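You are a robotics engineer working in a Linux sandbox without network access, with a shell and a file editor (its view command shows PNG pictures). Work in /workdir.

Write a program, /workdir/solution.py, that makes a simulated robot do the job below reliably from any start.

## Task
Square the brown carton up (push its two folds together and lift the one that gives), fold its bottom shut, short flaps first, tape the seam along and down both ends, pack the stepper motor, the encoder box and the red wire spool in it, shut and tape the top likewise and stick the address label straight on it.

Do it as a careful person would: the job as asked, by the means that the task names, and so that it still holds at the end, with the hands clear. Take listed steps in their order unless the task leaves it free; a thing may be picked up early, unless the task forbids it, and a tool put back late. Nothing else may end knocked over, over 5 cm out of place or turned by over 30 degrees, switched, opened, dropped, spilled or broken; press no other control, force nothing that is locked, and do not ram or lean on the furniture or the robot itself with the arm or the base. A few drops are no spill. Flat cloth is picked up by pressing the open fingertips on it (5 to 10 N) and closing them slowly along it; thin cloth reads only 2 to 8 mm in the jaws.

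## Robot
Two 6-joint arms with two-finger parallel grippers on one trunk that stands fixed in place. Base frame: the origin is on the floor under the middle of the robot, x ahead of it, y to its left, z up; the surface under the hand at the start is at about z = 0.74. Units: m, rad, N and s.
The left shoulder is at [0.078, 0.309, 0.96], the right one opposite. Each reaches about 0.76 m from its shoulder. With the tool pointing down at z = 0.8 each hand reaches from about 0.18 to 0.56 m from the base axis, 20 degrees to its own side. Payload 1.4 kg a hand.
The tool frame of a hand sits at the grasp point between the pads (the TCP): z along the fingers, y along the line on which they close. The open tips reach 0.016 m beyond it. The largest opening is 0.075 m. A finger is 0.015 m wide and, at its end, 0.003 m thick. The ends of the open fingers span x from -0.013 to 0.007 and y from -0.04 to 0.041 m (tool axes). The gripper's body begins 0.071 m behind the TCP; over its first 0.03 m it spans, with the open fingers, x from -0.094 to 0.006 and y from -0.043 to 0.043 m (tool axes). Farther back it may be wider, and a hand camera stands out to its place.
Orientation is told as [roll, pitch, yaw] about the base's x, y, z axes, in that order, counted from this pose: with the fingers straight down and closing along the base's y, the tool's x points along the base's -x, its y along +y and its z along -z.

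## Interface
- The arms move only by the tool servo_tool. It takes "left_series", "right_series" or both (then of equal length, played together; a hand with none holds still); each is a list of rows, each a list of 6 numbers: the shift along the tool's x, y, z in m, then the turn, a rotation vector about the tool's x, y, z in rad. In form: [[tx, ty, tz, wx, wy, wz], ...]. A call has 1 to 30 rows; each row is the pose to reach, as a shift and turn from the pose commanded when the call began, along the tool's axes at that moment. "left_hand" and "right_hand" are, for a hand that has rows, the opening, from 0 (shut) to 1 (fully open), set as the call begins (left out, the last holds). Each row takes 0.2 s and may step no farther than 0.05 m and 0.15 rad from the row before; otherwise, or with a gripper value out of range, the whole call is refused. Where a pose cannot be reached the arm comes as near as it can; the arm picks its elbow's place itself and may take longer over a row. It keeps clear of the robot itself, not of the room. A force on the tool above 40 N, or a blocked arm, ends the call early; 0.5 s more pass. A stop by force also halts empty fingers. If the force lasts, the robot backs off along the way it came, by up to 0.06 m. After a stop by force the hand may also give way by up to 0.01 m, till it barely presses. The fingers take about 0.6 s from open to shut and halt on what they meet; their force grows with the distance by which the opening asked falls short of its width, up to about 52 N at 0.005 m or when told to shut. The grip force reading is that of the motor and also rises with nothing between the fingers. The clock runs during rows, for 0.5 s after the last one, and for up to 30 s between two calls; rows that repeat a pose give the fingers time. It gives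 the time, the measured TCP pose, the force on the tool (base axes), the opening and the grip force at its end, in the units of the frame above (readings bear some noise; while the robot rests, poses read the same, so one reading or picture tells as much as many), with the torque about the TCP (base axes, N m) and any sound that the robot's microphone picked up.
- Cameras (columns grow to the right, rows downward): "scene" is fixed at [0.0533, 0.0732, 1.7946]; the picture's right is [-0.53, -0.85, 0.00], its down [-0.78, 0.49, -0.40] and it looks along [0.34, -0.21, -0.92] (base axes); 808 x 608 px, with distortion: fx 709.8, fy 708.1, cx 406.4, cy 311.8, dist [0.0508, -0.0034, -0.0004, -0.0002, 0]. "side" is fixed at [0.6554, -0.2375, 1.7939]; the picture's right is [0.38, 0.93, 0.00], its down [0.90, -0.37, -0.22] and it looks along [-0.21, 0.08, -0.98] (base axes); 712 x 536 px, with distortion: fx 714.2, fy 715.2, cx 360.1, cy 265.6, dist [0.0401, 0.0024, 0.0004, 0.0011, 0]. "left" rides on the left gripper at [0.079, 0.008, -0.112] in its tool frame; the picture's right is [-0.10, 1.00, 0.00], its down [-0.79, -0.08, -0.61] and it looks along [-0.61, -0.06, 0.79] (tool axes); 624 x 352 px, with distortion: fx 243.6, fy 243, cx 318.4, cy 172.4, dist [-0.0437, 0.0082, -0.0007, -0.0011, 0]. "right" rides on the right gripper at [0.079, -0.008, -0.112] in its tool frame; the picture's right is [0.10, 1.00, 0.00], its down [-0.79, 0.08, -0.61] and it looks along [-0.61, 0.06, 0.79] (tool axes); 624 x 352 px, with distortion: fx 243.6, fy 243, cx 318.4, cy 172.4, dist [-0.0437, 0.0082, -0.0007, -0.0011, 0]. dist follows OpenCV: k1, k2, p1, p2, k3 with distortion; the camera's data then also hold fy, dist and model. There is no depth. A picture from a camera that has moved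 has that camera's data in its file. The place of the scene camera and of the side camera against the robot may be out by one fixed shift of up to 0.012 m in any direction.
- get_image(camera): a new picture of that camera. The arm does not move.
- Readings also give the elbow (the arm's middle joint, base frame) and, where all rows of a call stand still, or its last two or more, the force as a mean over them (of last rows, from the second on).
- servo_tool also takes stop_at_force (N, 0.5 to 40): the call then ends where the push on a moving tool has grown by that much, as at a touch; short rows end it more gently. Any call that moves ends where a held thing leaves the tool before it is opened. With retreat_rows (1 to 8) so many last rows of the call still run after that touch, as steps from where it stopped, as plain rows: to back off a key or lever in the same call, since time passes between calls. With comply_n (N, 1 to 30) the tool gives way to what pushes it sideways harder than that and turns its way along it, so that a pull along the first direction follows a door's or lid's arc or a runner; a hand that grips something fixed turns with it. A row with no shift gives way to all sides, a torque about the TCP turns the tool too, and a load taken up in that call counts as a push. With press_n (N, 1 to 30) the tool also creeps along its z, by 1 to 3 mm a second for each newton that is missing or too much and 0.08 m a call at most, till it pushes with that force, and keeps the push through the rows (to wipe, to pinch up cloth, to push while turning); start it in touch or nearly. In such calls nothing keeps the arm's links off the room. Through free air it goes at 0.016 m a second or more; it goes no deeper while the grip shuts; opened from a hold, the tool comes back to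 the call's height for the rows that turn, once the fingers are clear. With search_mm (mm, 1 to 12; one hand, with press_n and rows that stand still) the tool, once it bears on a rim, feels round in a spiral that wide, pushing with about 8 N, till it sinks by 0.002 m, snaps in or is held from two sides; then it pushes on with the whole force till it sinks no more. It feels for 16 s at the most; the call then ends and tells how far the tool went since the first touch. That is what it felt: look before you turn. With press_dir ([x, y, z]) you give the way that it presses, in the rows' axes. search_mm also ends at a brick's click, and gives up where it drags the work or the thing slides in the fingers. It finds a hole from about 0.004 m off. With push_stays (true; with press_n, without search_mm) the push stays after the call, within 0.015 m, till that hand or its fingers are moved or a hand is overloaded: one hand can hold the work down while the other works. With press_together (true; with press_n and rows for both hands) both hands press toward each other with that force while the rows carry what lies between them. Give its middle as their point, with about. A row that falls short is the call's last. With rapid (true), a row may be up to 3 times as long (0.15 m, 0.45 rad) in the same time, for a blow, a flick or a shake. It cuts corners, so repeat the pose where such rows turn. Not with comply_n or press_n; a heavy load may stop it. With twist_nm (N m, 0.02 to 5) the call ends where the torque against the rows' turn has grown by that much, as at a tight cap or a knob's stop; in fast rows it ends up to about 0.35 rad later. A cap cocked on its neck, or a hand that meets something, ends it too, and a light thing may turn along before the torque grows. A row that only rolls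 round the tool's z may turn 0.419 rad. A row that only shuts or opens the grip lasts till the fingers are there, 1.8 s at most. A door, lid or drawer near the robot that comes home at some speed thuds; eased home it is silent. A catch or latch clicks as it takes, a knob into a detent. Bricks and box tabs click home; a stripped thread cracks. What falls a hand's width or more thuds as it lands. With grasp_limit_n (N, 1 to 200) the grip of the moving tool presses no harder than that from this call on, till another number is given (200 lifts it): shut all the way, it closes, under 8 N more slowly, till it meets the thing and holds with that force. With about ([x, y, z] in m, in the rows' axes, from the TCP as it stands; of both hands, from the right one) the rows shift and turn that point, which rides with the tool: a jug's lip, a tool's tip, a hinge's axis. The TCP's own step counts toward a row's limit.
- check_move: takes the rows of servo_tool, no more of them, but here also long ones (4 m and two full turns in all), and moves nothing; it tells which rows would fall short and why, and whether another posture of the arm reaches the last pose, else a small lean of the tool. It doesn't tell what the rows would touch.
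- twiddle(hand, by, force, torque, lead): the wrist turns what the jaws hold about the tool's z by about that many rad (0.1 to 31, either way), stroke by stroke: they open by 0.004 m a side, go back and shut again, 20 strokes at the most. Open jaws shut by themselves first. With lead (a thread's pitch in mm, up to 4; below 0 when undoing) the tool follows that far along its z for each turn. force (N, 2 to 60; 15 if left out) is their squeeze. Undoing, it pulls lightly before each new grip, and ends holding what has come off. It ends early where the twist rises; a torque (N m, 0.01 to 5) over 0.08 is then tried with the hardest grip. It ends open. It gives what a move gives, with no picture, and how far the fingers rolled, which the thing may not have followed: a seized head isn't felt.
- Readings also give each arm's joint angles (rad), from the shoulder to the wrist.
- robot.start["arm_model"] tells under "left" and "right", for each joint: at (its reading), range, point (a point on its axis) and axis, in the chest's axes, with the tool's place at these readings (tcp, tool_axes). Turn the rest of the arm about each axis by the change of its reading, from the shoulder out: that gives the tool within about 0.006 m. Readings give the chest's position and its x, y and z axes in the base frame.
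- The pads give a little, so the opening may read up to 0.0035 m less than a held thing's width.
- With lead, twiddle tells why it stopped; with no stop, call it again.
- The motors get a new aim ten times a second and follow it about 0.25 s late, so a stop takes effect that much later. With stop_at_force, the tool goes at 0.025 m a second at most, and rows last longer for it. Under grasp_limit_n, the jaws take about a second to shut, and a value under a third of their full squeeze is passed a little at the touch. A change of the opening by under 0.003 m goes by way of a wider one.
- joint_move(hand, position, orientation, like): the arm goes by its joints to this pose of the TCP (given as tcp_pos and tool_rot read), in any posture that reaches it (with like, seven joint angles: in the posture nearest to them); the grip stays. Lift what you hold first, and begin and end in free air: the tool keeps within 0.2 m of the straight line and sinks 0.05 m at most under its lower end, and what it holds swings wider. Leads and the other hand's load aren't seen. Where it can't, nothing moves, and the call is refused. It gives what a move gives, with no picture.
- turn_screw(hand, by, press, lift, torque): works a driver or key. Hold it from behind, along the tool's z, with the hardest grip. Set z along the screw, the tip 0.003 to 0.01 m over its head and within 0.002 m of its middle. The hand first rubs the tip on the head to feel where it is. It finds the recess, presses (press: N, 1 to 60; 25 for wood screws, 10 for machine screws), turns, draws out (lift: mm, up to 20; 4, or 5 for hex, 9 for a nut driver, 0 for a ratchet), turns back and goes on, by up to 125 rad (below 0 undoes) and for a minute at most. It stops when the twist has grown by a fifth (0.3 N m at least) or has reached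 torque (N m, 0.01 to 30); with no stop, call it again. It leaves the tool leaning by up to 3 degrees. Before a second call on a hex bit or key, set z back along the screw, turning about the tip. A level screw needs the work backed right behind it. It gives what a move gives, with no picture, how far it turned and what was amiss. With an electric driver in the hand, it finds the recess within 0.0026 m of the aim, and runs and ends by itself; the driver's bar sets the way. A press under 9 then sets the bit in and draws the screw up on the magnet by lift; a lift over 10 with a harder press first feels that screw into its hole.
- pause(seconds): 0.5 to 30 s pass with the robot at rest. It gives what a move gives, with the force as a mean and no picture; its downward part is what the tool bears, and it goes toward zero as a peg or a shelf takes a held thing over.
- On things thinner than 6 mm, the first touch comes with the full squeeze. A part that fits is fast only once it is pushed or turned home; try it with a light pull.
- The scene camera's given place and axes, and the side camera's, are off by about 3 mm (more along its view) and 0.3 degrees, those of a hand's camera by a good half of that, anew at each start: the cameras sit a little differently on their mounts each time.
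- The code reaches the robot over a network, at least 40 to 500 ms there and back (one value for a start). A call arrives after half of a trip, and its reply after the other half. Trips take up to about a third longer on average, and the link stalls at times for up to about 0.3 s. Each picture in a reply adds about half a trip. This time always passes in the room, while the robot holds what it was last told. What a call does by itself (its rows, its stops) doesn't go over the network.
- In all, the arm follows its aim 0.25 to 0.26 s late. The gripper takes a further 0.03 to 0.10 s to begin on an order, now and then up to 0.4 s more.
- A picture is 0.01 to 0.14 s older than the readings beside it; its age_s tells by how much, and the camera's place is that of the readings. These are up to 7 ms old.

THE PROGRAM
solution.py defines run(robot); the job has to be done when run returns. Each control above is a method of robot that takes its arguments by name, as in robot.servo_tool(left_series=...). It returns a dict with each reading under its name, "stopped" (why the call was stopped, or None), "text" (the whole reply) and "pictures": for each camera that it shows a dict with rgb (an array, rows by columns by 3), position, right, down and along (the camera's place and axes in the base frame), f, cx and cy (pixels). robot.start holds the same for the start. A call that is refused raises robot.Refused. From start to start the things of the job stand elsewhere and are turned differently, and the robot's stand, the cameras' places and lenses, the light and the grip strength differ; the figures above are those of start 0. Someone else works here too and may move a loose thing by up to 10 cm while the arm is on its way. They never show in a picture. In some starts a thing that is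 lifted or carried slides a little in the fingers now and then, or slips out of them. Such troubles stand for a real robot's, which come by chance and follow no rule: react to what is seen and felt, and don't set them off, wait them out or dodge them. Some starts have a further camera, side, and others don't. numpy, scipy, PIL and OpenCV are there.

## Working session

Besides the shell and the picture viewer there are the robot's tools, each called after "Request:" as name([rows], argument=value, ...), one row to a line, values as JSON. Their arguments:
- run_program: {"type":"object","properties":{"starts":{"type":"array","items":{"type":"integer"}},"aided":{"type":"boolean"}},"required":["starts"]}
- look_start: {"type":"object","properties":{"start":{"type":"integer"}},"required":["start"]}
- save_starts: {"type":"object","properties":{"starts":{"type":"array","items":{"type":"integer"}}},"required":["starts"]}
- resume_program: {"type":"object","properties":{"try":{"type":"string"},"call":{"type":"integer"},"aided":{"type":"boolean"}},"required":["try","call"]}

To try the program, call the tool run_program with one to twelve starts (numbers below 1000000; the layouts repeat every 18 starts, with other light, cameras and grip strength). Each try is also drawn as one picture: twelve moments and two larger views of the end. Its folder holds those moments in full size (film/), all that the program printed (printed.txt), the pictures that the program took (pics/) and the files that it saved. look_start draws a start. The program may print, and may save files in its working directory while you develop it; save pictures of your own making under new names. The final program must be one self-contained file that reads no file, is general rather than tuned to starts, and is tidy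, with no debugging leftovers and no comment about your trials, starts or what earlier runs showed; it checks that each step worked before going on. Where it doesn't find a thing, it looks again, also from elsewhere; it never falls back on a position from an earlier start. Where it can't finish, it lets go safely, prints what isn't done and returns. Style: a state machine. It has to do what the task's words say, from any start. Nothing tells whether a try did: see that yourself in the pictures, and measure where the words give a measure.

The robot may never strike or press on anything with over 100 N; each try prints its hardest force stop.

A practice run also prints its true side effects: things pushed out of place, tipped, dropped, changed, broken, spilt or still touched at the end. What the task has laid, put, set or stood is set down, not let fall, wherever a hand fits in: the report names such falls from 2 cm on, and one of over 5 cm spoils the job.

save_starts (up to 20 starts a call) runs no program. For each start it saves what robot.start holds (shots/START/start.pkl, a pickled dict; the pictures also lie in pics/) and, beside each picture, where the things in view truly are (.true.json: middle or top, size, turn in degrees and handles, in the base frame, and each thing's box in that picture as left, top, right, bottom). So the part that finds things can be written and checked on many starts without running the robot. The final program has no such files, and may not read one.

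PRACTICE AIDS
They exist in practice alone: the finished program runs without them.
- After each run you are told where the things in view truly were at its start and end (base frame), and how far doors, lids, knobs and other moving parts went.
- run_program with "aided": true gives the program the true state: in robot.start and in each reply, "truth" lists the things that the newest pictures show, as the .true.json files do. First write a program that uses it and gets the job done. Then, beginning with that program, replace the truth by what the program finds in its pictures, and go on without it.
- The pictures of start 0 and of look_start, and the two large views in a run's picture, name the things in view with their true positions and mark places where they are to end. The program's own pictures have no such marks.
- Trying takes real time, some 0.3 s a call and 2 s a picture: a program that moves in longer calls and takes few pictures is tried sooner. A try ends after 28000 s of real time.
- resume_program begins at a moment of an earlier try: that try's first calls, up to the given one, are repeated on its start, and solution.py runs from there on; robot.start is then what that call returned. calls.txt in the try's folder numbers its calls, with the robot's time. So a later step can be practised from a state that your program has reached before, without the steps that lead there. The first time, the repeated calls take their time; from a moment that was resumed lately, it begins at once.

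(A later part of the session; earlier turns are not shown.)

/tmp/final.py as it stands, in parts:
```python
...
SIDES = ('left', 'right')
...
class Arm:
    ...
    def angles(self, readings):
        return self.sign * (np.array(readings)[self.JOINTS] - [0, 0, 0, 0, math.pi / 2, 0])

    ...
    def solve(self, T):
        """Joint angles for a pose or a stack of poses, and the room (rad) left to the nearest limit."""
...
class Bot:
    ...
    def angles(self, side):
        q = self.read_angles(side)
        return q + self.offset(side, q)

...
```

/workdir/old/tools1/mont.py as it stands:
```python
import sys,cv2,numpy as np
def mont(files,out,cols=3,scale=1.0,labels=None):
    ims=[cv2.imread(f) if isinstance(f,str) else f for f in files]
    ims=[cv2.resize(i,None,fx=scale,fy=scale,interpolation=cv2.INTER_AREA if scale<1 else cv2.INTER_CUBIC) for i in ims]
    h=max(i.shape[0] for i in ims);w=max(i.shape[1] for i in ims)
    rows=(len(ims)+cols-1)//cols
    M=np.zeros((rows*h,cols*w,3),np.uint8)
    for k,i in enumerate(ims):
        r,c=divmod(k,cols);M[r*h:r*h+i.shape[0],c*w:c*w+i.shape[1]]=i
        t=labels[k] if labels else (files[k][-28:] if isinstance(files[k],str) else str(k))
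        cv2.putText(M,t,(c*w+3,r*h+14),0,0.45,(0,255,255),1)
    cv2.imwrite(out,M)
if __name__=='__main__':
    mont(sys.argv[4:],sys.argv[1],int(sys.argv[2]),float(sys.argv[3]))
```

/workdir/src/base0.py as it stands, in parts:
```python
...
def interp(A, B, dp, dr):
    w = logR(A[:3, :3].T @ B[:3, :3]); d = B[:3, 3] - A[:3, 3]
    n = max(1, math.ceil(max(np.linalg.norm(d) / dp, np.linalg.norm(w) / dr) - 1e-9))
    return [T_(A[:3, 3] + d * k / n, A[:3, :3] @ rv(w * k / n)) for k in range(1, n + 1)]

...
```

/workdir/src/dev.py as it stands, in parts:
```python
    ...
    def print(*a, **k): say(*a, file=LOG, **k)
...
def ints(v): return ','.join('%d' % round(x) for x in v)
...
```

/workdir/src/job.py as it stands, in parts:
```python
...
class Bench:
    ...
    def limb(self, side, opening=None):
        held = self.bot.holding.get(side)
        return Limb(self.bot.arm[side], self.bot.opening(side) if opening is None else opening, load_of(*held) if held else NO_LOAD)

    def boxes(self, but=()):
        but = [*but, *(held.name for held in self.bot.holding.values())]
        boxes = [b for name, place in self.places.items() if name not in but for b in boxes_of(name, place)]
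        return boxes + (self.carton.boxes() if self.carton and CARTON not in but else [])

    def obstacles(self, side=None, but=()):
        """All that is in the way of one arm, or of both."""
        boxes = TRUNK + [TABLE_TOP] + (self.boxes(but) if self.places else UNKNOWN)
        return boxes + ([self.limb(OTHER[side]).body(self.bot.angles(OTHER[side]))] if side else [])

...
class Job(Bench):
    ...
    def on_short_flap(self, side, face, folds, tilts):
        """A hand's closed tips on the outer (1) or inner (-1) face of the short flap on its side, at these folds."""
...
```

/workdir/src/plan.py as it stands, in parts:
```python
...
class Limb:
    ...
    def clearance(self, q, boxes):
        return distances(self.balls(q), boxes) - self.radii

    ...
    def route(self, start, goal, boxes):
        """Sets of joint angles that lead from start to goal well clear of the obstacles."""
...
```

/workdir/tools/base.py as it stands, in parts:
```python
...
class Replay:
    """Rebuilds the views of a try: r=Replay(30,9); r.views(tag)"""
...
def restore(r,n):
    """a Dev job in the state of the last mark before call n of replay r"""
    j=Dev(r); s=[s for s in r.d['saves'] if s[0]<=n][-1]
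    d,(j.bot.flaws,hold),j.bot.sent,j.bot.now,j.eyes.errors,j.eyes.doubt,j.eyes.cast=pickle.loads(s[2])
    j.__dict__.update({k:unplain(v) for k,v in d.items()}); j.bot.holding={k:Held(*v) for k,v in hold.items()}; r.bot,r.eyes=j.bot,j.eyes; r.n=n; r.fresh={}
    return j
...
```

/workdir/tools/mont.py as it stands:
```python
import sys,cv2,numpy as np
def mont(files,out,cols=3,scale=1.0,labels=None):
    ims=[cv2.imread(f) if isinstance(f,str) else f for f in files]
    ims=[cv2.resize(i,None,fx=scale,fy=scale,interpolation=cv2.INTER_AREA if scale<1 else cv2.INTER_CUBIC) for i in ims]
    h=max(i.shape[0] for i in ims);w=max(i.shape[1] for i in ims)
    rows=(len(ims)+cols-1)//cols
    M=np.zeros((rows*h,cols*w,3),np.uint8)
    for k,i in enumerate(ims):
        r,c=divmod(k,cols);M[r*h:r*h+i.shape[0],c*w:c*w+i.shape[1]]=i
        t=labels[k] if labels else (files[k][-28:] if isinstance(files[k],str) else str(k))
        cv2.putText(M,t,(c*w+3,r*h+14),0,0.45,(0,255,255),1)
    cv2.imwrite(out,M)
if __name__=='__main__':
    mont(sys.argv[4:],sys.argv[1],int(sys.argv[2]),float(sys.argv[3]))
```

View /workdir/v/a.png

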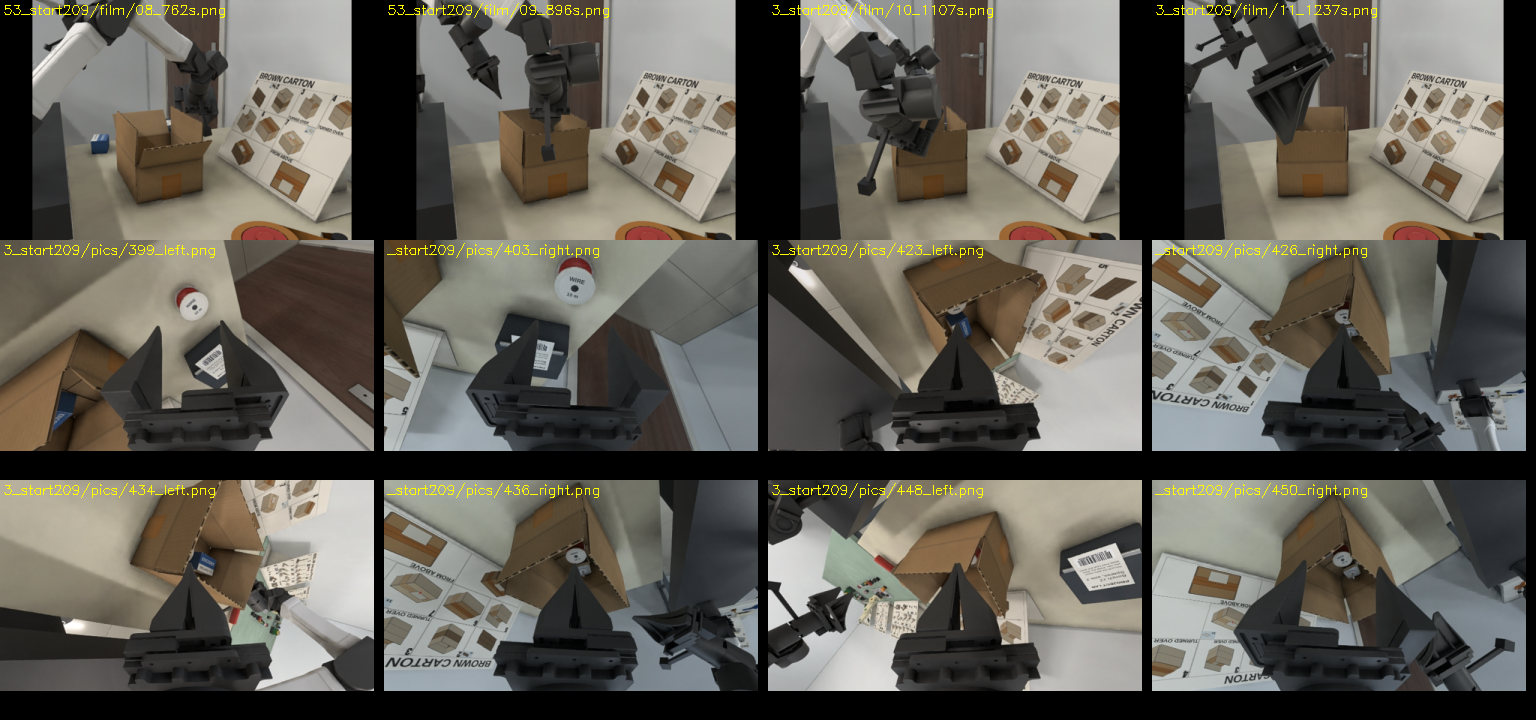

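```bash
cd /workdir; cat src/plan.py; sed -n '380,392p' runs/052_start126/calls.txt
```

```text
# The hand as balls in the tool frame: x, y, z, radius, and the share of the opening by which the ball moves along y.
FINGER = [(-.004, .013, .003), (.004, .013, .003), (.003, -.002, .004), (-.016, -.002, .004), (0, -.022, .007),
          (-.03, -.02, .006), (-.004, -.045, .011), (-.03, -.045, .011), (-.06, -.045, .008), (-.085, -.052, .008)]
HAND = np.array([(x, s * r, z, r, s / 2) for x, z, r in FINGER for s in (-1, 1)]
                + [(x, y, -.071, .014, 0) for x in (-.083, -.045, -.005) for y in (-.032, 0, .032)]
                + [(-.044, 0, z, .032, 0) for z in (-.1, -.135, -.166)]
                + [(x, 0, -.071 - .55 * x, .008, 0) for x in (.013, .027, .041, .055)] + [(.085, 0, -.117, .022, 0)])
LINK_RADII = V(.036, .036, .04, .035, .035, .035, .04)
NO_LOAD = np.zeros((0, 4))


def box(T, *half):
    return inv(T), V(*half)


# The trunk and its mast, with the room that the robot keeps round them by itself.
TRUNK = [box(frame([0, 0, .8]), .157, .44, .092), box(frame([-.02, 0, 1.3]), .07, .07, .6)]
TABLE_TOP = box(frame([.6, -.2, TABLE - .05]), .5, 1, .05)


def distances(points, boxes):
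    """From each point to the nearest obstacle: a box, or a set of balls."""
    least = np.full(points.shape[:-1], 1.0)
    for where, size in boxes:
        if len(size) == 3:
            d = np.abs(apply(where, points)) - size
            least = np.minimum(least, np.linalg.norm(np.maximum(d, 0), axis=-1) + np.minimum(d.max(-1), 0))
        else:
            least = np.minimum(least, (cdist(points.reshape(-1, 3), where) - size).min(1).reshape(least.shape))
    return least


def orientations(yaws, tilts, rolls):
    return np.array([tilted(rad(y), rad(t), rad(r)) for y in yaws for t in tilts for r in rolls])


ANY_WAY = orientations(range(-180, 180, 15), range(10, 81, 10), range(-180, 180, 20))


class Limb:
    """An arm with its hand at some opening and what that carries, as balls."""

    def __init__(self, arm, opening=0.0, load=NO_LOAD):
        self.arm = arm
        self.local = np.r_[HAND[:, :3] + np.outer(HAND[:, 4] * opening, EY), load[:, :3]]
        self.radii = np.r_[HAND[:, 3], load[:, 3], LINK_RADII]
        # The farther a ball lies from the fingertips, the more room it should keep.
        self.room = np.full(len(self.radii), 0.02)
        self.room[:len(HAND)] = np.clip(0.25 * np.hypot(HAND[:, 0], HAND[:, 2] - .016) - 0.002, 0.003, 0.02)
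        self.tips = np.r_[HAND[:, 2] > -.01, np.ones(len(load)), 0 * LINK_RADII] > 0

    def balls(self, q):
        poses, (_, _, hinge, wrist) = self.arm.pose(q), self.arm.joints(q)
        hand = np.einsum('nij,mj->nmi', poses[:, :3, :3], self.local) + poses[:, None, :3, 3]
        out = np.stack([np.cos(q[:, 0]), np.sin(q[:, 0]), 0 * q[:, 0]], -1)
        motor, fore = (out * np.sin(a)[:, None] + EZ * np.cos(a)[:, None] for a in (q[:, 1:4].sum(1) - math.pi / 2, q[:, 1] + q[:, 2]))
        links = [wrist + .03 * motor, wrist + .06 * motor] + [hinge - d * fore for d in (0, .06, .12, .18, .24)]
        return np.concatenate([hand, np.stack(links, 1)], 1)

    def body(self, q):
        """The arm in this posture as an obstacle."""
        return self.balls(q[None])[0], self.radii

    def clearance(self, q, boxes):
        return distances(self.balls(q), boxes) - self.radii

    def rate(self, poses, boxes, touching=True):
        """Joint angles and a mark for each pose: 1 is ample room in the joints and round the hand, 0 is none."""
        q, room = self.arm.solve(np.reshape(poses, (-1, 4, 4)))
        mark = np.minimum(room / 0.3, 1)
        ok = mark > -0.5
        if ok.any() and boxes:
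            free = self.clearance(q[ok], boxes) / self.room
            mark[ok] = np.minimum(mark[ok], free[:, ~self.tips if touching else slice(None)].min(1))
        return q, mark

    def chain(self, stations, keep=250):
        """One pose from each station (poses, boxes), so that all are well marked and the joints move little."""
        cost, chains, before = V(0), [[]], None
        for poses, boxes in stations:
            q, mark = self.rate(poses, boxes)
            own = 3 * (1 - mark) ** 2
            top = np.argsort(own, kind='stable')[:max(keep, np.sum(mark > 0.6))]
            total = cost[:, None] + (np.zeros(len(top)) if before is None else ((before[:, None] - q[top]) ** 2).sum(-1))
            chains = [chains[j] + [poses[i]] for i, j in zip(top, total.argmin(0))]
            cost, before = total.min(0) + own[top], q[top]
        return chains[int(cost.argmin())]

    def route(self, start, goal, boxes):
        """Sets of joint angles that lead from start to goal well clear of the obstacles."""
        ends = np.minimum(self.clearance(np.array([start, goal]), boxes), 0.03)

        def cost(a, b):
            a, b = np.broadcast_arrays(a, b)
            q = a[..., None, :] + np.linspace(0, 1, 12)[:, None] * (b - a)[..., None, :]
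            q = q.reshape(-1, 6)
            away = [np.linalg.norm((q - end) * [.5, .5, .4, .2, .2, .1], axis=1)[:, None] for end in (start, goal)]
            need = np.minimum(np.minimum(ends[0] + 0.15 * away[0], ends[1] + 0.15 * away[1]), 0.03)
            lack = np.maximum(need - self.clearance(q, boxes), 0).max(1).reshape(a.shape[:-1] + (-1,)).max(-1)
            return np.linalg.norm((b - a) * [2, 2, 1.5, 1, 1, 1], axis=-1) + 1e4 * lack ** 2, lack

        def near(q):
            T = self.arm.pose(q)
            steps = [h * EZ - b * T[:3, 2] - r * level(q[0]) for h, b, r in (
                (.06, 0, 0), (.13, 0, 0), (.2, 0, .04), (0, .06, 0), (.06, .08, 0), (.06, 0, .08), (.13, 0, .1), (.25, .05, .1))]
            steps += [V(0, y, h) for y in (-.1, .1) for h in (.03, .14)]
            return np.r_[[q], self.arm.within(self.arm.solve(np.array([shifted(T, d) for d in steps]))[0])]
        if cost(start, goal)[1] < 0.004:
            return [goal]
        first, last = near(start), near(goal)
        for attempt in range(3):
            legs = cost(start, first[:, None]), cost(first[:, None], last), cost(last[None], goal)
            total, lack = sum(c for c, _ in legs), np.maximum(np.maximum(legs[0][1], legs[1][1]), legs[2][1])
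            i, j = np.unravel_index(total.argmin(), total.shape)
            if lack[i, j] < 0.012 + 0.006 * attempt:
                return [first[i], last[j], goal]
            shake = np.random.default_rng(attempt).normal(0, 0.35, (2, 16, 6))
            first, last = (np.r_[[q], self.arm.within(q + d)] for q, d in zip((first[i], last[j]), shake))
        raise Trouble('no free way for the arm')
380 844.8 s get_image
381 847.4 s servo_tool
382 847.7 s get_image
383 852.2 s servo_tool
384 857.5 s servo_tool
385 858.5 s servo_tool
386 862.9 s servo_tool
387 865.1 s servo_tool
388 868.1 s servo_tool
389 868.3 s get_image
390 870.6 s servo_tool
391 870.8 s get_image
392 874.4 s servo_tool
```

```bash
cd /workdir; cat > tools/fs.py <<'E'
exec(open('/workdir/tools/base.py').read())
# route of the hands to the top fold_short, from where they are after the last put
for a in sys.argv[1:]:
    run,s=a.split(':'); r=Replay(int(run),int(s)); sv=r.d['saves']
    k=[i for i,x in enumerate(sv) if x[1]=='fold_short' and sv[i-1][1]=='pack']
    if not k: continue
    for which in (k[0]-1,k[0]):
        j=restore(r,sv[which][0]); j.note=lambda *a:None; bot=j.bot
        folds=np.linspace(-75,140,9); ways={s_:j.on_short_flap(s_,1,folds,np.interp(folds,(0,90,135),(60,44,29))) for s_ in SIDES}
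        goals={s_:ways[s_][0] for s_ in SIDES}
        def room(side):
            q=bot.arm[side].solve(goals[side])[0]; return j.limb(side).clearance(q[None],j.obstacles(side)[-1:]).min()
        order=sorted(SIDES,key=room,reverse=True); out='%s %s '%(a,'final' if which<k[0] else 'dev  ')
        for side in order:
            q=bot.arm[side].solve(goals[side])[0]; limb=j.limb(side); way=[bot.angles(side)]+limb.route(bot.angles(side),q,j.obstacles(side))
            Q=np.concatenate([np.linspace(u,v,40) for u,v in zip(way,way[1:])]); B=j.carton.boxes()
            out+=' | %s n%d '%(side,len(way)-1)+' '.join('%s %d'%(nm,1e3*limb.clearance(Q,[B[i]]).min()) for nm,i in (('Lflap',1),('far',4),('Rflap',7),('near',10)))
            Q=bot.arm[side].solve(np.array(ways[side]))[0]; l0=j.limb(side,0)
            out+=' fold far %s near %s'%tuple(ints(1e3*l0.clearance(Q,[B[i]]).min(1)) for i in (4,10))
        print(out)
E
python3 tools/fs.py 52:126 52:138 52:142 51:108 51:109 51:111 51:113 50:11 2>&1 | cut -c1-300
```

```text
52:126 final  | right n3 Lflap 129 far 68 Rflap -3 near 48 fold far 93,86,77,71,70,62,49,32,20 near 79,78,69,48,26,13,12,16,21 | left n1 Lflap 11 far 92 Rflap 271 near 86 fold far 93,86,76,70,69,54,43,33,24 near 86,86,75,59,37,21,19,22,25
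52:126 dev    | right n3 Lflap 129 far 67 Rflap -3 near 48 fold far 93,86,77,71,70,62,49,32,20 near 79,78,69,48,26,13,12,16,21 | left n3 Lflap 11 far 92 Rflap 227 near 71 fold far 93,86,76,70,69,54,43,33,24 near 86,86,75,59,37,21,19,22,25
52:138 final  | right n3 Lflap 132 far 62 Rflap -5 near 59 fold far 93,87,77,72,71,62,50,33,21 near 79,78,69,48,26,13,11,16,20 | left n1 Lflap -1 far 77 Rflap 263 near 64 fold far 93,86,77,71,69,54,43,32,22 near 86,86,75,60,38,22,19,22,25
52:138 dev    | right n3 Lflap 132 far 62 Rflap -5 near 59 fold far 93,87,77,72,71,62,50,33,21 near 79,78,69,48,26,13,11,16,20 | left n3 Lflap -1 far 77 Rflap 253 near 49 fold far 93,86,77,71,69,54,43,32,22 near 86,86,75,60,38,22,19,22,25
52:142 final  | right n3 Lflap 127 far 59 Rflap -7 near 55 fold far 94,87,78,73,72,63,51,34,22 near 79,78,69,47,26,12,11,15,20 | left n1 Lflap 6 far 77 Rflap 263 near 64 fold far 93,87,78,72,70,55,44,34,24 near 86,85,74,59,37,21,18,22,24
52:142 dev    | right n3 Lflap 127 far 59 Rflap -7 near 55 fold far 94,87,78,73,72,63,51,34,22 near 79,78,69,47,26,12,11,15,20 | left n3 Lflap 6 far 77 Rflap 253 near 50 fold far 93,87,78,72,70,55,44,34,24 near 86,85,74,59,37,21,18,22,24
51:108 final  | right n3 Lflap 134 far 62 Rflap -6 near 58 fold far 94,87,78,73,73,64,51,34,22 near 79,78,69,47,26,12,11,16,20 | left n1 Lflap -3 far 77 Rflap 263 near 64 fold far 93,87,78,72,70,56,45,34,25 near 86,85,74,59,37,21,18,21,24
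51:108 dev    | right n3 Lflap 134 far 62 Rflap -6 near 58 fold far 94,87,78,73,73,64,51,34,22 near 79,78,69,47,26,12,11,16,20 | left n3 Lflap -3 far 77 Rflap 254 near 49 fold far 93,87,78,72,70,56,45,34,25 near 86,85,74,59,37,21,18,21,24
51:109 final  | right n3 Lflap 131 far 61 Rflap -6 near 58 fold far 94,88,79,74,74,65,52,35,24 near 79,78,69,48,26,13,12,16,20 | left n1 Lflap 0 far 77 Rflap 263 near 63 fold far 93,87,79,74,72,57,46,35,26 near 86,86,75,60,37,22,19,22,25
51:109 dev    | right n3 Lflap 133 far 61 Rflap -6 near 59 fold far 94,88,79,74,74,65,52,35,24 near 79,78,69,48,26,13,12,16,20 | left n3 Lflap 0 far 77 Rflap 223 near 62 fold far 93,87,79,74,72,57,46,35,26 near 86,86,75,60,37,22,19,22,25
51:111 final  | right n3 Lflap 129 far 63 Rflap -6 near 60 fold far 94,88,79,73,73,64,52,35,23 near 79,78,69,48,26,12,11,15,20 | left n1 Lflap 8 far 93 Rflap 271 near 86 fold far 93,87,78,73,71,56,45,34,25 near 86,85,75,59,37,21,19,22,25
51:111 dev    | right n3 Lflap 129 far 63 Rflap -6 near 60 fold far 94,88,79,73,73,64,52,35,23 near 79,78,69,48,26,12,11,15,20 | left n3 Lflap 8 far 93 Rflap 229 near 71 fold far 93,87,78,73,71,56,45,34,25 near 86,85,75,59,37,21,19,22,25
51:113 final  | right n3 Lflap 126 far 62 Rflap -5 near 55 fold far 94,88,79,74,74,65,53,36,25 near 78,78,69,47,25,10,9,14,19 | left n1 Lflap 5 far 78 Rflap 263 near 64 fold far 93,87,79,74,72,57,46,34,25 near 86,84,73,59,36,19,17,21,24
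51:113 dev    | right n3 Lflap 126 far 62 Rflap -5 near 55 fold far 94,88,79,74,74,65,53,36,25 near 78,78,69,47,25,10,9,14,19 | left n3 Lflap 5 far 78 Rflap 256 near 52 fold far 93,87,79,74,72,57,46,34,25 near 86,84,73,59,36,19,17,21,24
50:11 final  | right n3 Lflap 130 far 62 Rflap -7 near 52 fold far 94,88,78,73,73,70,57,34,20 near 70,68,56,35,16,4,2,9,16 | left n1 Lflap -1 far 77 Rflap 263 near 63 fold far 93,87,77,72,70,55,44,34,25 near 85,83,72,58,35,18,16,19,23
50:11 dev    | right n3 Lflap 130 far 62 Rflap -7 near 52 fold far 94,88,78,73,73,70,57,34,20 near 70,68,56,35,16,4,2,9,16 | left n3 Lflap -1 far 77 Rflap 256 near 52 fold far 93,87,77,72,70,55,44,34,25 near 85,83,72,58,35,18,16,19,23
```

```bash
cd /workdir; r=runs/053_start209; python3 tools/mont.py v/a.png 2 1.2 $r/film/08_762s.png $r/film/09_896s.png $r/pics/423_left.png $r/pics/426_right.png; for s in 200 203; do ls runs/053_start$s/film | tr '\n' ' '; grep -c . runs/053_start$s/calls.txt; done
```

```text
00_0s.png 01_36s.png 02_87s.png 03_131s.png 04_190s.png 05_270s.png 06_345s.png 07_477s.png 08_671s.png 09_828s.png 10_975s.png 11_1127s.png 500
00_0s.png 01_31s.png 02_95s.png 03_141s.png 04_209s.png 05_303s.png 06_471s.png 07_649s.png 08_802s.png 09_939s.png 10_1156s.png 11_1323s.png 510
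```

View /workdir/v/a.png

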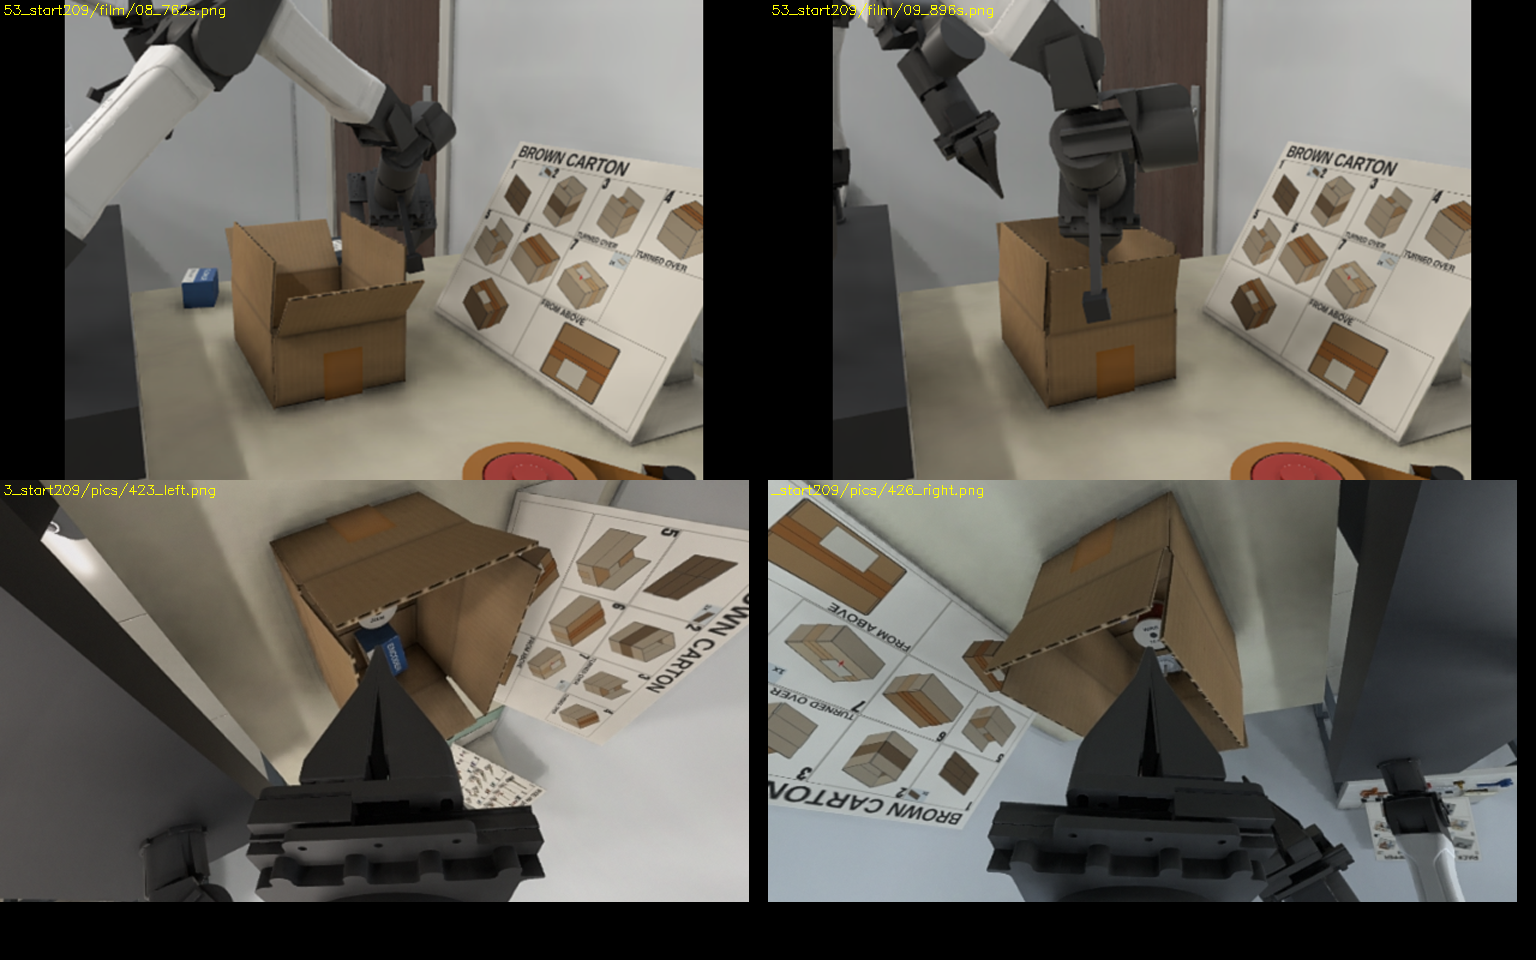

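```bash
cd /workdir; r=runs/053_start209; python3 - <<'E'
import glob,re
r='/workdir/runs/053_start209'
calls=[l.split() for l in open(r+'/calls.txt') if l.strip() and l.split()[0].isdigit()]
g=[c for c in calls if c[3]=='get_image']; f=sorted((x for x in glob.glob(r+'/pics/*.png') if '/000_' not in x),key=lambda p:int(p.split('/')[-1].split('_')[0]))
print(' '.join('%s@%s:%s'%(c[0],c[1].split('.')[0],x.split('/')[-1][:-4]) for c,x in zip(g,f) if 200<float(c[1])<800))
E
```

```text
90@201:115_left 92@204:117_right 102@221:128_left 104@224:130_right 121@259:150_left 123@262:152_right 137@293:168_left 139@296:170_right 147@321:180_left 149@325:182_right 156@351:190_left 158@355:192_right 175@400:211_left 177@404:214_right 185@437:223_left 187@441:225_right 201@478:241_right 203@484:243_right 209@501:250_left 211@506:252_right 219@532:261_left 221@535:263_right 223@542:265_right 232@556:275_left 271@651:317_left 273@655:319_right 281@679:327_left 283@682:330_right 291@709:338_left 293@712:340_right 295@715:342_left 297@717:344_right 303@738:351_left 305@740:353_right 307@744:355_left 309@748:357_left 312@761:361_right 327@790:376_left 329@794:378_left
```

```bash
cd /workdir; p=runs/053_start209/pics; python3 tools/mont.py v/a.png 2 1.2 $p/327_left.png $p/330_right.png $p/342_left.png $p/344_right.png $p/351_left.png $p/353_right.png
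```

```text
(no output)
```

View /workdir/v/a.png

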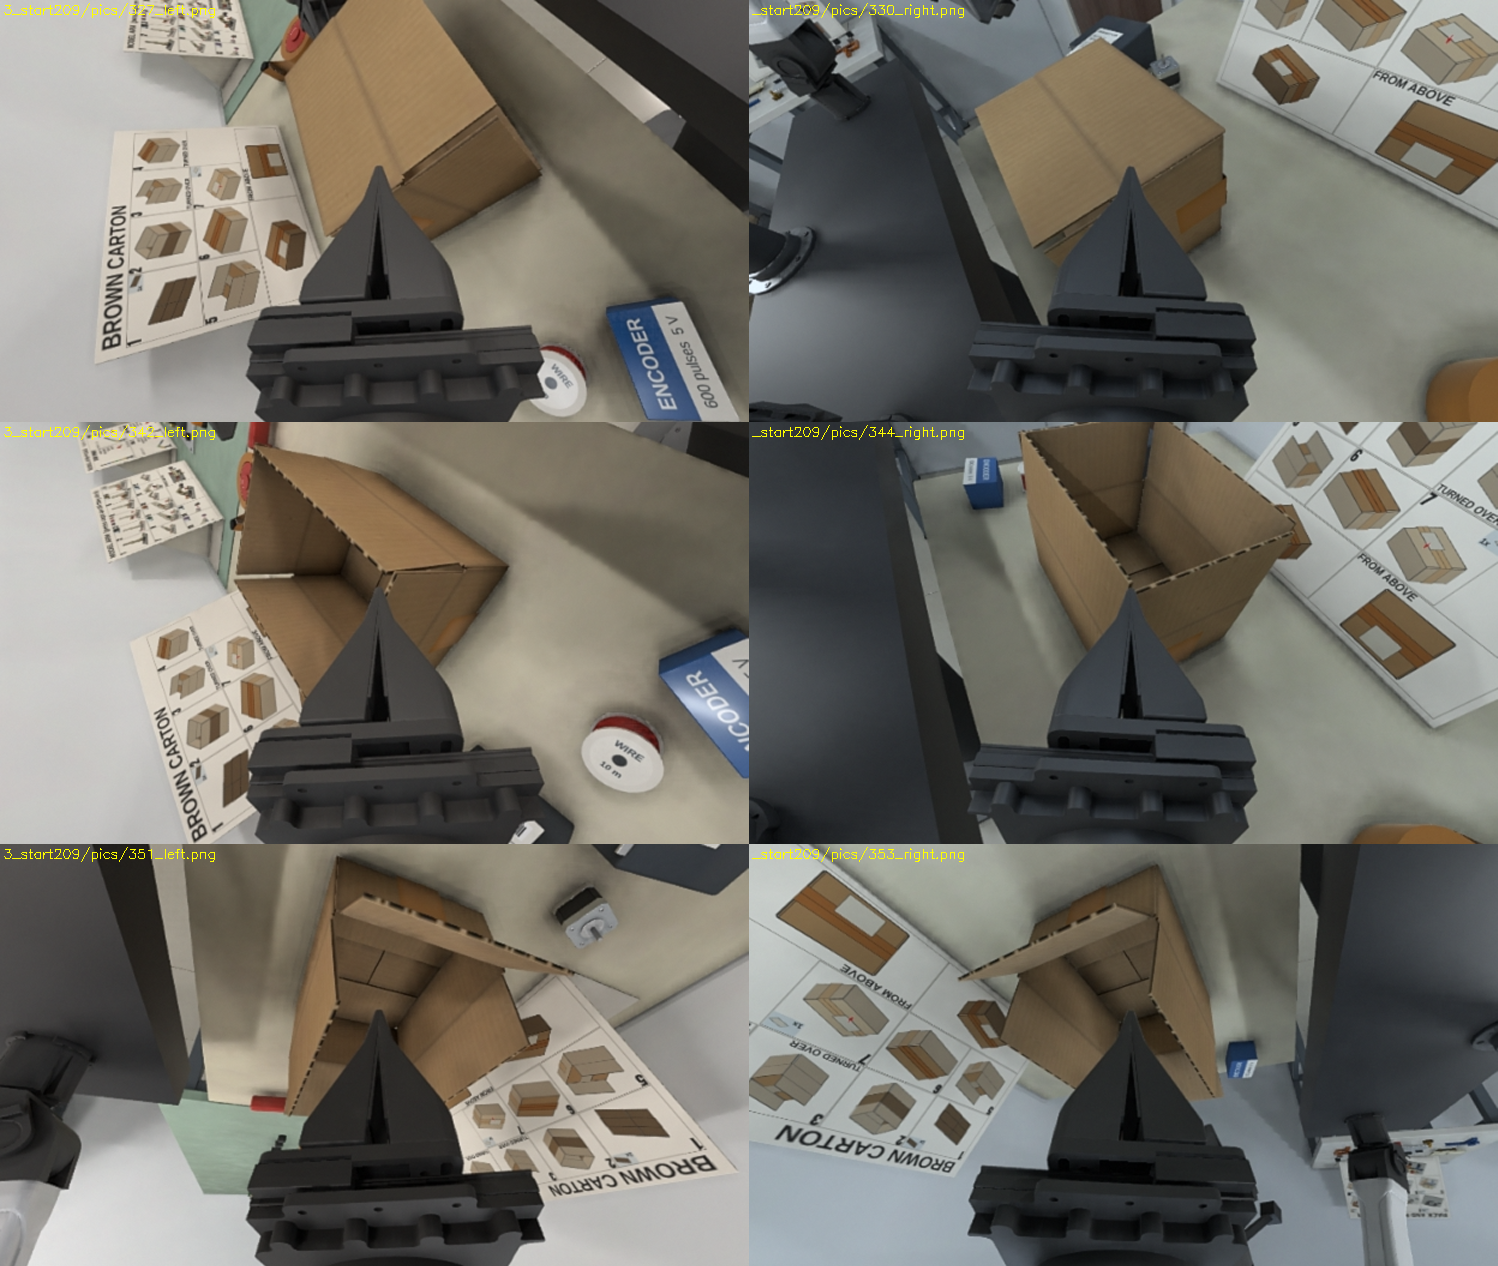

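```bash
cd /workdir; cat src/see.py | sed -n 1,200p; cat runs/053_start209/pics/351_left.json
```

```text
# Logarithms of red over green and of green over blue: of cardboard, and of the room on the whole.
CARD_COLOUR, ROOM_COLOUR = (0.21, 0.29), (0.035, 0.065)


@lru_cache(None)
def edges(*half):
    return V(*[np.roll([t, a, b], k) for k in range(3) for t in np.linspace(-1, 1, 2 + int(half[k] / 0.02)) for a in (-1, 1) for b in (-1, 1)]) * half


def solid(T, *half):
    """Points along the edges of a box."""
    return apply(T, edges(*half))


def solids(boxes):
    return [solid(inv(where), *half) for where, half in boxes]


def drum(T, radius, half):
    """Points on the rims of a cylinder that stands along z."""
    a = np.linspace(0, 2 * math.pi, 25)[1:]
    return apply(T, [(radius * math.cos(t), radius * math.sin(t), z) for t in a for z in (-half, half)])


def own_hand(opening):
    """Fingers and body of the hand in its tool frame."""
    blade = [(.008, .017, .004), (-.009, .017, .004), (-.046, -.027, .014), (-.096, -.047, .024), (-.096, -.06, .024), (.008, -.06, .024)]
    fingers = [np.array([(x, s * (opening / 2 + y), z) for x, z, thick in blade for y in (-.001, thick)]) for s in (-1, 1)]
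    return fingers + [solid(frame([-.044, 0, -.069]), .052, .058, .014)]


def sample(image, uv):
    uv = np.asarray(uv, np.float32)
    return cv2.remap(image, uv[..., 0], uv[..., 1], cv2.INTER_LINEAR, borderMode=cv2.BORDER_REPLICATE)


class View:
    """A picture without its distortion, and what the robot itself hides in it."""

    def __init__(self, camera, picture, angles=None):
        self.camera, self.angles = camera, angles
        self.K = np.array([[picture['f'], 0, picture['cx']], [0, picture.get('fy', picture['f']), picture['cy']], [0, 0, 1]])
        dist = np.array(picture.get('dist', np.zeros(5)), float)
        self.rgb = cv2.undistort(picture['rgb'], self.K, dist)
        self.hidden = (cv2.undistort(np.full(self.rgb.shape[:2], 255, np.uint8), self.K, dist) < 250).astype(np.float32)
        self.hidden[[0, -1]] = self.hidden[:, [0, -1]] = 1
        self.pose = self.told = frame(picture['position'], np.array([picture['right'], picture['down'], picture['along']]).T)
        log = np.log(cv2.GaussianBlur(self.rgb.astype(np.float32), (0, 0), 0.6) + 4)
        self.colour = np.dstack([log[..., 0] - log[..., 1], log[..., 1] - log[..., 2], log.mean(2)])
        self.balance(np.zeros(2))

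    def balance(self, cast):
        """Redness, warmth and shade (against the table's), without the camera's colour cast."""
        self.red = self.colour[..., 0] - cast[0]
        self.warm = self.red + self.colour[..., 1] - cast[1]
        table = (abs(self.warm - 0.13) < 0.05) & (self.hidden == 0)
        self.shade = (np.percentile(self.colour[..., 2][table], 70) if table.sum() > 2000 else 5.1) - self.colour[..., 2]

    def project(self, points):
        p = apply(inv(self.pose), points)
        return (p / np.maximum(p[..., 2:], 0.005)) @ self.K[:2].T, p[..., 2]

    def pull(self, points, normals):
        """By how many pixels along its normal each point's image moves for a metre of the point's own motion."""
        p = apply(inv(self.pose), points)
        g = normals * self.K.diagonal()[:2] / p[:, 2:]
        return np.c_[g, -(g * p[:, :2]).sum(1) / p[:, 2]] @ self.pose[:3, :3].T

    def hull(self, points):
        """The points of a convex part that make its outline, by number, and their pixels."""
        uv, depth = self.project(points)
        ahead = np.flatnonzero(depth > 0.015)
        if len(ahead) < 3:
            return ahead[:0], uv[:0]
        order = ahead[cv2.convexHull(uv[ahead].astype(np.float32), returnPoints=False)[:, 0]]
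        return order, uv[order]

    def mask(self, parts):
        mask = np.zeros(self.hidden.shape, np.uint8)
        for uv in (self.hull(part)[1] for part in parts):
            if len(uv):
                cv2.fillConvexPoly(mask, np.round(16 * uv).astype(np.int32), 1, shift=4)
        return mask

    def hide(self, parts, margin=3):
        self.hidden = np.maximum(self.hidden, cv2.dilate(self.mask(parts), np.ones((2 * margin + 1,) * 2)))

    def hide_balls(self, centres, radii):
        for (u, v), depth, radius in zip(*self.project(centres), radii):
            if depth > 2 * radius and abs(u) + abs(v) < 3000:
                cv2.circle(self.hidden, (int(u), int(v)), int(self.K[0, 0] * (radius + 0.018) / depth), 1, -1)

    def outline(self, parts, spacing=5):
        """Places on the outline of the parts: as blends (i, j, t) of their points, with pixels and outward normals."""
        mask, found, first = self.mask(parts).astype(np.float32), [], 0
        for part in parts:
            order, uv = self.hull(part)
            if len(uv) >= 3:
                side = np.roll(uv, -1, 0) - uv
                length = np.maximum(np.linalg.norm(side, axis=1), 1e-6)
                ends = np.cumsum(length)
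                along = np.arange(spacing / 2, ends[-1], spacing)
                k = np.searchsorted(ends, along)
                t = 1 - (ends[k] - along) / length[k]
                i, j = order[k], np.roll(order, -1)[k]
                depth = self.project(part)[1]
                blend = t * depth[i] / (t * depth[i] + (1 - t) * depth[j])
                found.append(np.c_[first + i, first + j, blend, uv[k] + t[:, None] * side[k], side[k, ::-1] * [1, -1] / length[k, None]])
            first += len(part)
        found = np.concatenate(found + [np.zeros((0, 7))])
        if len(found):
            beyond = (found[:, 3:5] + 2.5 * found[:, 5:])[None]
            found = found[(sample(mask, beyond)[0] < 0.3) & (sample(self.hidden, found[None, :, 3:5])[0] == 0)]
        return found

    def borders(self, places, likeness, reach):
        """How far outwards from each place the thing really ends, and how plainly (0 to 1)."""
        width = max(3, reach // 4)
        steps = np.arange(-reach - width, reach + width + 1)
        uv = places[:, None, 3:5] + steps[:, None] * places[:, None, 5:]
        like, hidden = sample(likeness, uv), sample(self.hidden, uv)
        slope = np.arange(-width, width + 1)
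        kernel = (-np.sign(slope) * (width + 1 - abs(slope))).astype(np.float32)[None]
        step = cv2.filter2D(like, -1, kernel / kernel.clip(0).sum())[:, width:-width]
        step *= cv2.blur(hidden, (2 * width + 1, 1))[:, width:-width] < 0.01
        offsets = steps[width:-width]
        best = (step * (1 - 0.4 * (offsets / reach) ** 2)).argmax(1).clip(1, 2 * reach - 1)
        before, peak, after = (step[np.arange(len(step)), best + k] for k in (-1, 0, 1))
        fine = np.clip(0.5 * (after - before) / np.maximum(2 * peak - before - after, 1e-3), -1, 1)
        return offsets[best] + fine, np.clip(2.5 * (peak - 0.2), 0, 1)


class Eyes:
    """The cameras, and what has been learnt of their errors: for each the flaws of its arm, then its own shift and turn."""
    CAMERAS = ('left', 'right', 'scene', 'side')
    ON_HAND = np.r_[np.radians([.8, 1.1, 1.1, 1.5, 1.8, 2, .6, .9, 1]), .005, .003, .005, rad(.6), [.002] * 3, [.0035] * 3]
    FIXED = np.r_[[1e-4] * FLAWS, [.008] * 3, [.005] * 3]
    SLACK = np.radians([.13, .22, .1, .2, .32, .25])
    EACH, ALL = FLAWS + 6, 4 * (FLAWS + 6)

    def __init__(self, bot):
        self.bot = bot
        self.fixed = [c for c in ('scene', 'side') if c in bot.robot.start['pictures']]
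        self.errors = np.zeros(self.ALL)
        self.doubt = np.diag(np.r_[self.ON_HAND, self.ON_HAND, self.FIXED, self.FIXED] ** 2)
        self.cast = {camera: np.zeros(2) for camera in self.CAMERAS}
        self.mount = {side: inv(bot.reading(side)) @ View(side, bot.robot.start['pictures'][side]).told for side in SIDES}

    def slot(self, camera):
        return self.EACH * self.CAMERAS.index(camera) + np.arange(self.EACH)

    def shoot(self, camera):
        bot = self.bot
        picture = bot.robot.get_image(camera=camera)['pictures'][camera]
        view = View(camera, picture, bot.read_angles(camera) if camera in SIDES else None)
        if camera in SIDES:
            view.hide([apply(bot.reading(camera), part) for part in own_hand(bot.opening(camera))])
        else:
            view.hide(solids(TRUNK[:1]))
        view.balance(self.cast[camera])
        view.pose = self.place(view, np.r_[self.errors[self.slot(camera)], np.zeros(6)])
        for side in SIDES:
            if side != camera:
                arm, q = bot.arm[side], bot.angles(side)
                shoulder, elbow = arm.joints(q)[:2]
                view.hide_balls(*Limb(arm, bot.opening(side)).body(q))
                view.hide_balls(np.linspace(shoulder - .08 * EZ, elbow, 9), [.045] * 9)
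        return view

    def place(self, view, errors):
        """Where the camera truly was, given its errors and then the play of the joints in that posture; also for a stack of such."""
        pose, shift, turn, slack = view.told, *np.split(errors[..., FLAWS:], [3, 6], -1)
        if view.angles is not None:
            arm = self.bot.arm[view.camera]
            pose = arm.pose(view.angles + errors[..., :FLAWS] @ arm.slips(view.angles).T + slack) @ inv(arm.pose(view.angles)) @ pose
        return pose @ frame(shift, Rotation.from_rotvec(turn).as_matrix())

    def fit(self, views, models, reaches=(24, 16, 10, 6, 4)):
        """The numbers of each model, near its guess, with which its outline lies on that in the views; and the cameras' errors."""
        ends = np.cumsum([0] + [len(model.guess) for model in models])
        n, m = ends[-1], ends[-1] + self.ALL
        prior = np.concatenate([model.guess for model in models] + [self.errors, np.zeros(6 * len(views))])
        weight = np.diag(np.concatenate([model.spread for model in models] + [np.ones(self.ALL), np.tile(self.SLACK, len(views))]) ** -2.0)
        weight[n:m, n:m] = np.linalg.inv(self.doubt)
        columns = [np.r_[n + self.slot(v.camera), m + 6 * k + np.arange(6)] for k, v in enumerate(views)]
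        likes = [[model.likeness(view).astype(np.float32) for view in views] for model in models]
        x = prior.copy()
        for reach in reaches:
            rows, nudges = [(np.zeros((0, len(x))), *np.zeros((3, 0)))], []
            for view, own in zip(views, columns):
                view.pose, *nudged = self.place(view, x[own] + 1e-5 * np.eye(len(own) + 1, len(own), -1))
                nudges.append((view.pose @ np.linalg.inv(nudged) - np.eye(4))[:, :3] / 1e-5)
            for k, model in enumerate(models):
                numbers = x[ends[k]:ends[k + 1]]
                parts = model.shape(numbers)
                points = np.concatenate(parts)
                motion = np.stack([np.concatenate(model.shape(numbers + d)) - points for d in 1e-4 * np.eye(len(numbers))], -1) / 1e-4
                for view, own, like, nudged in zip(views, columns, likes[k], nudges):
{"position": [0.2715, 0.0735, 1.0379], "right": [0.9157, 0.4001, 0.0379], "down": [0.1821, -0.4972, 0.8483], "along": [0.3582, -0.7699, -0.5281], "f": 243.6, "cx": 318.4, "cy": 172.4, "fy": 243.0, "dist": [-0.0437, 0.0082, -0.0007, -0.0011, 0], "model": "radial", "age_s": 0.047}
```

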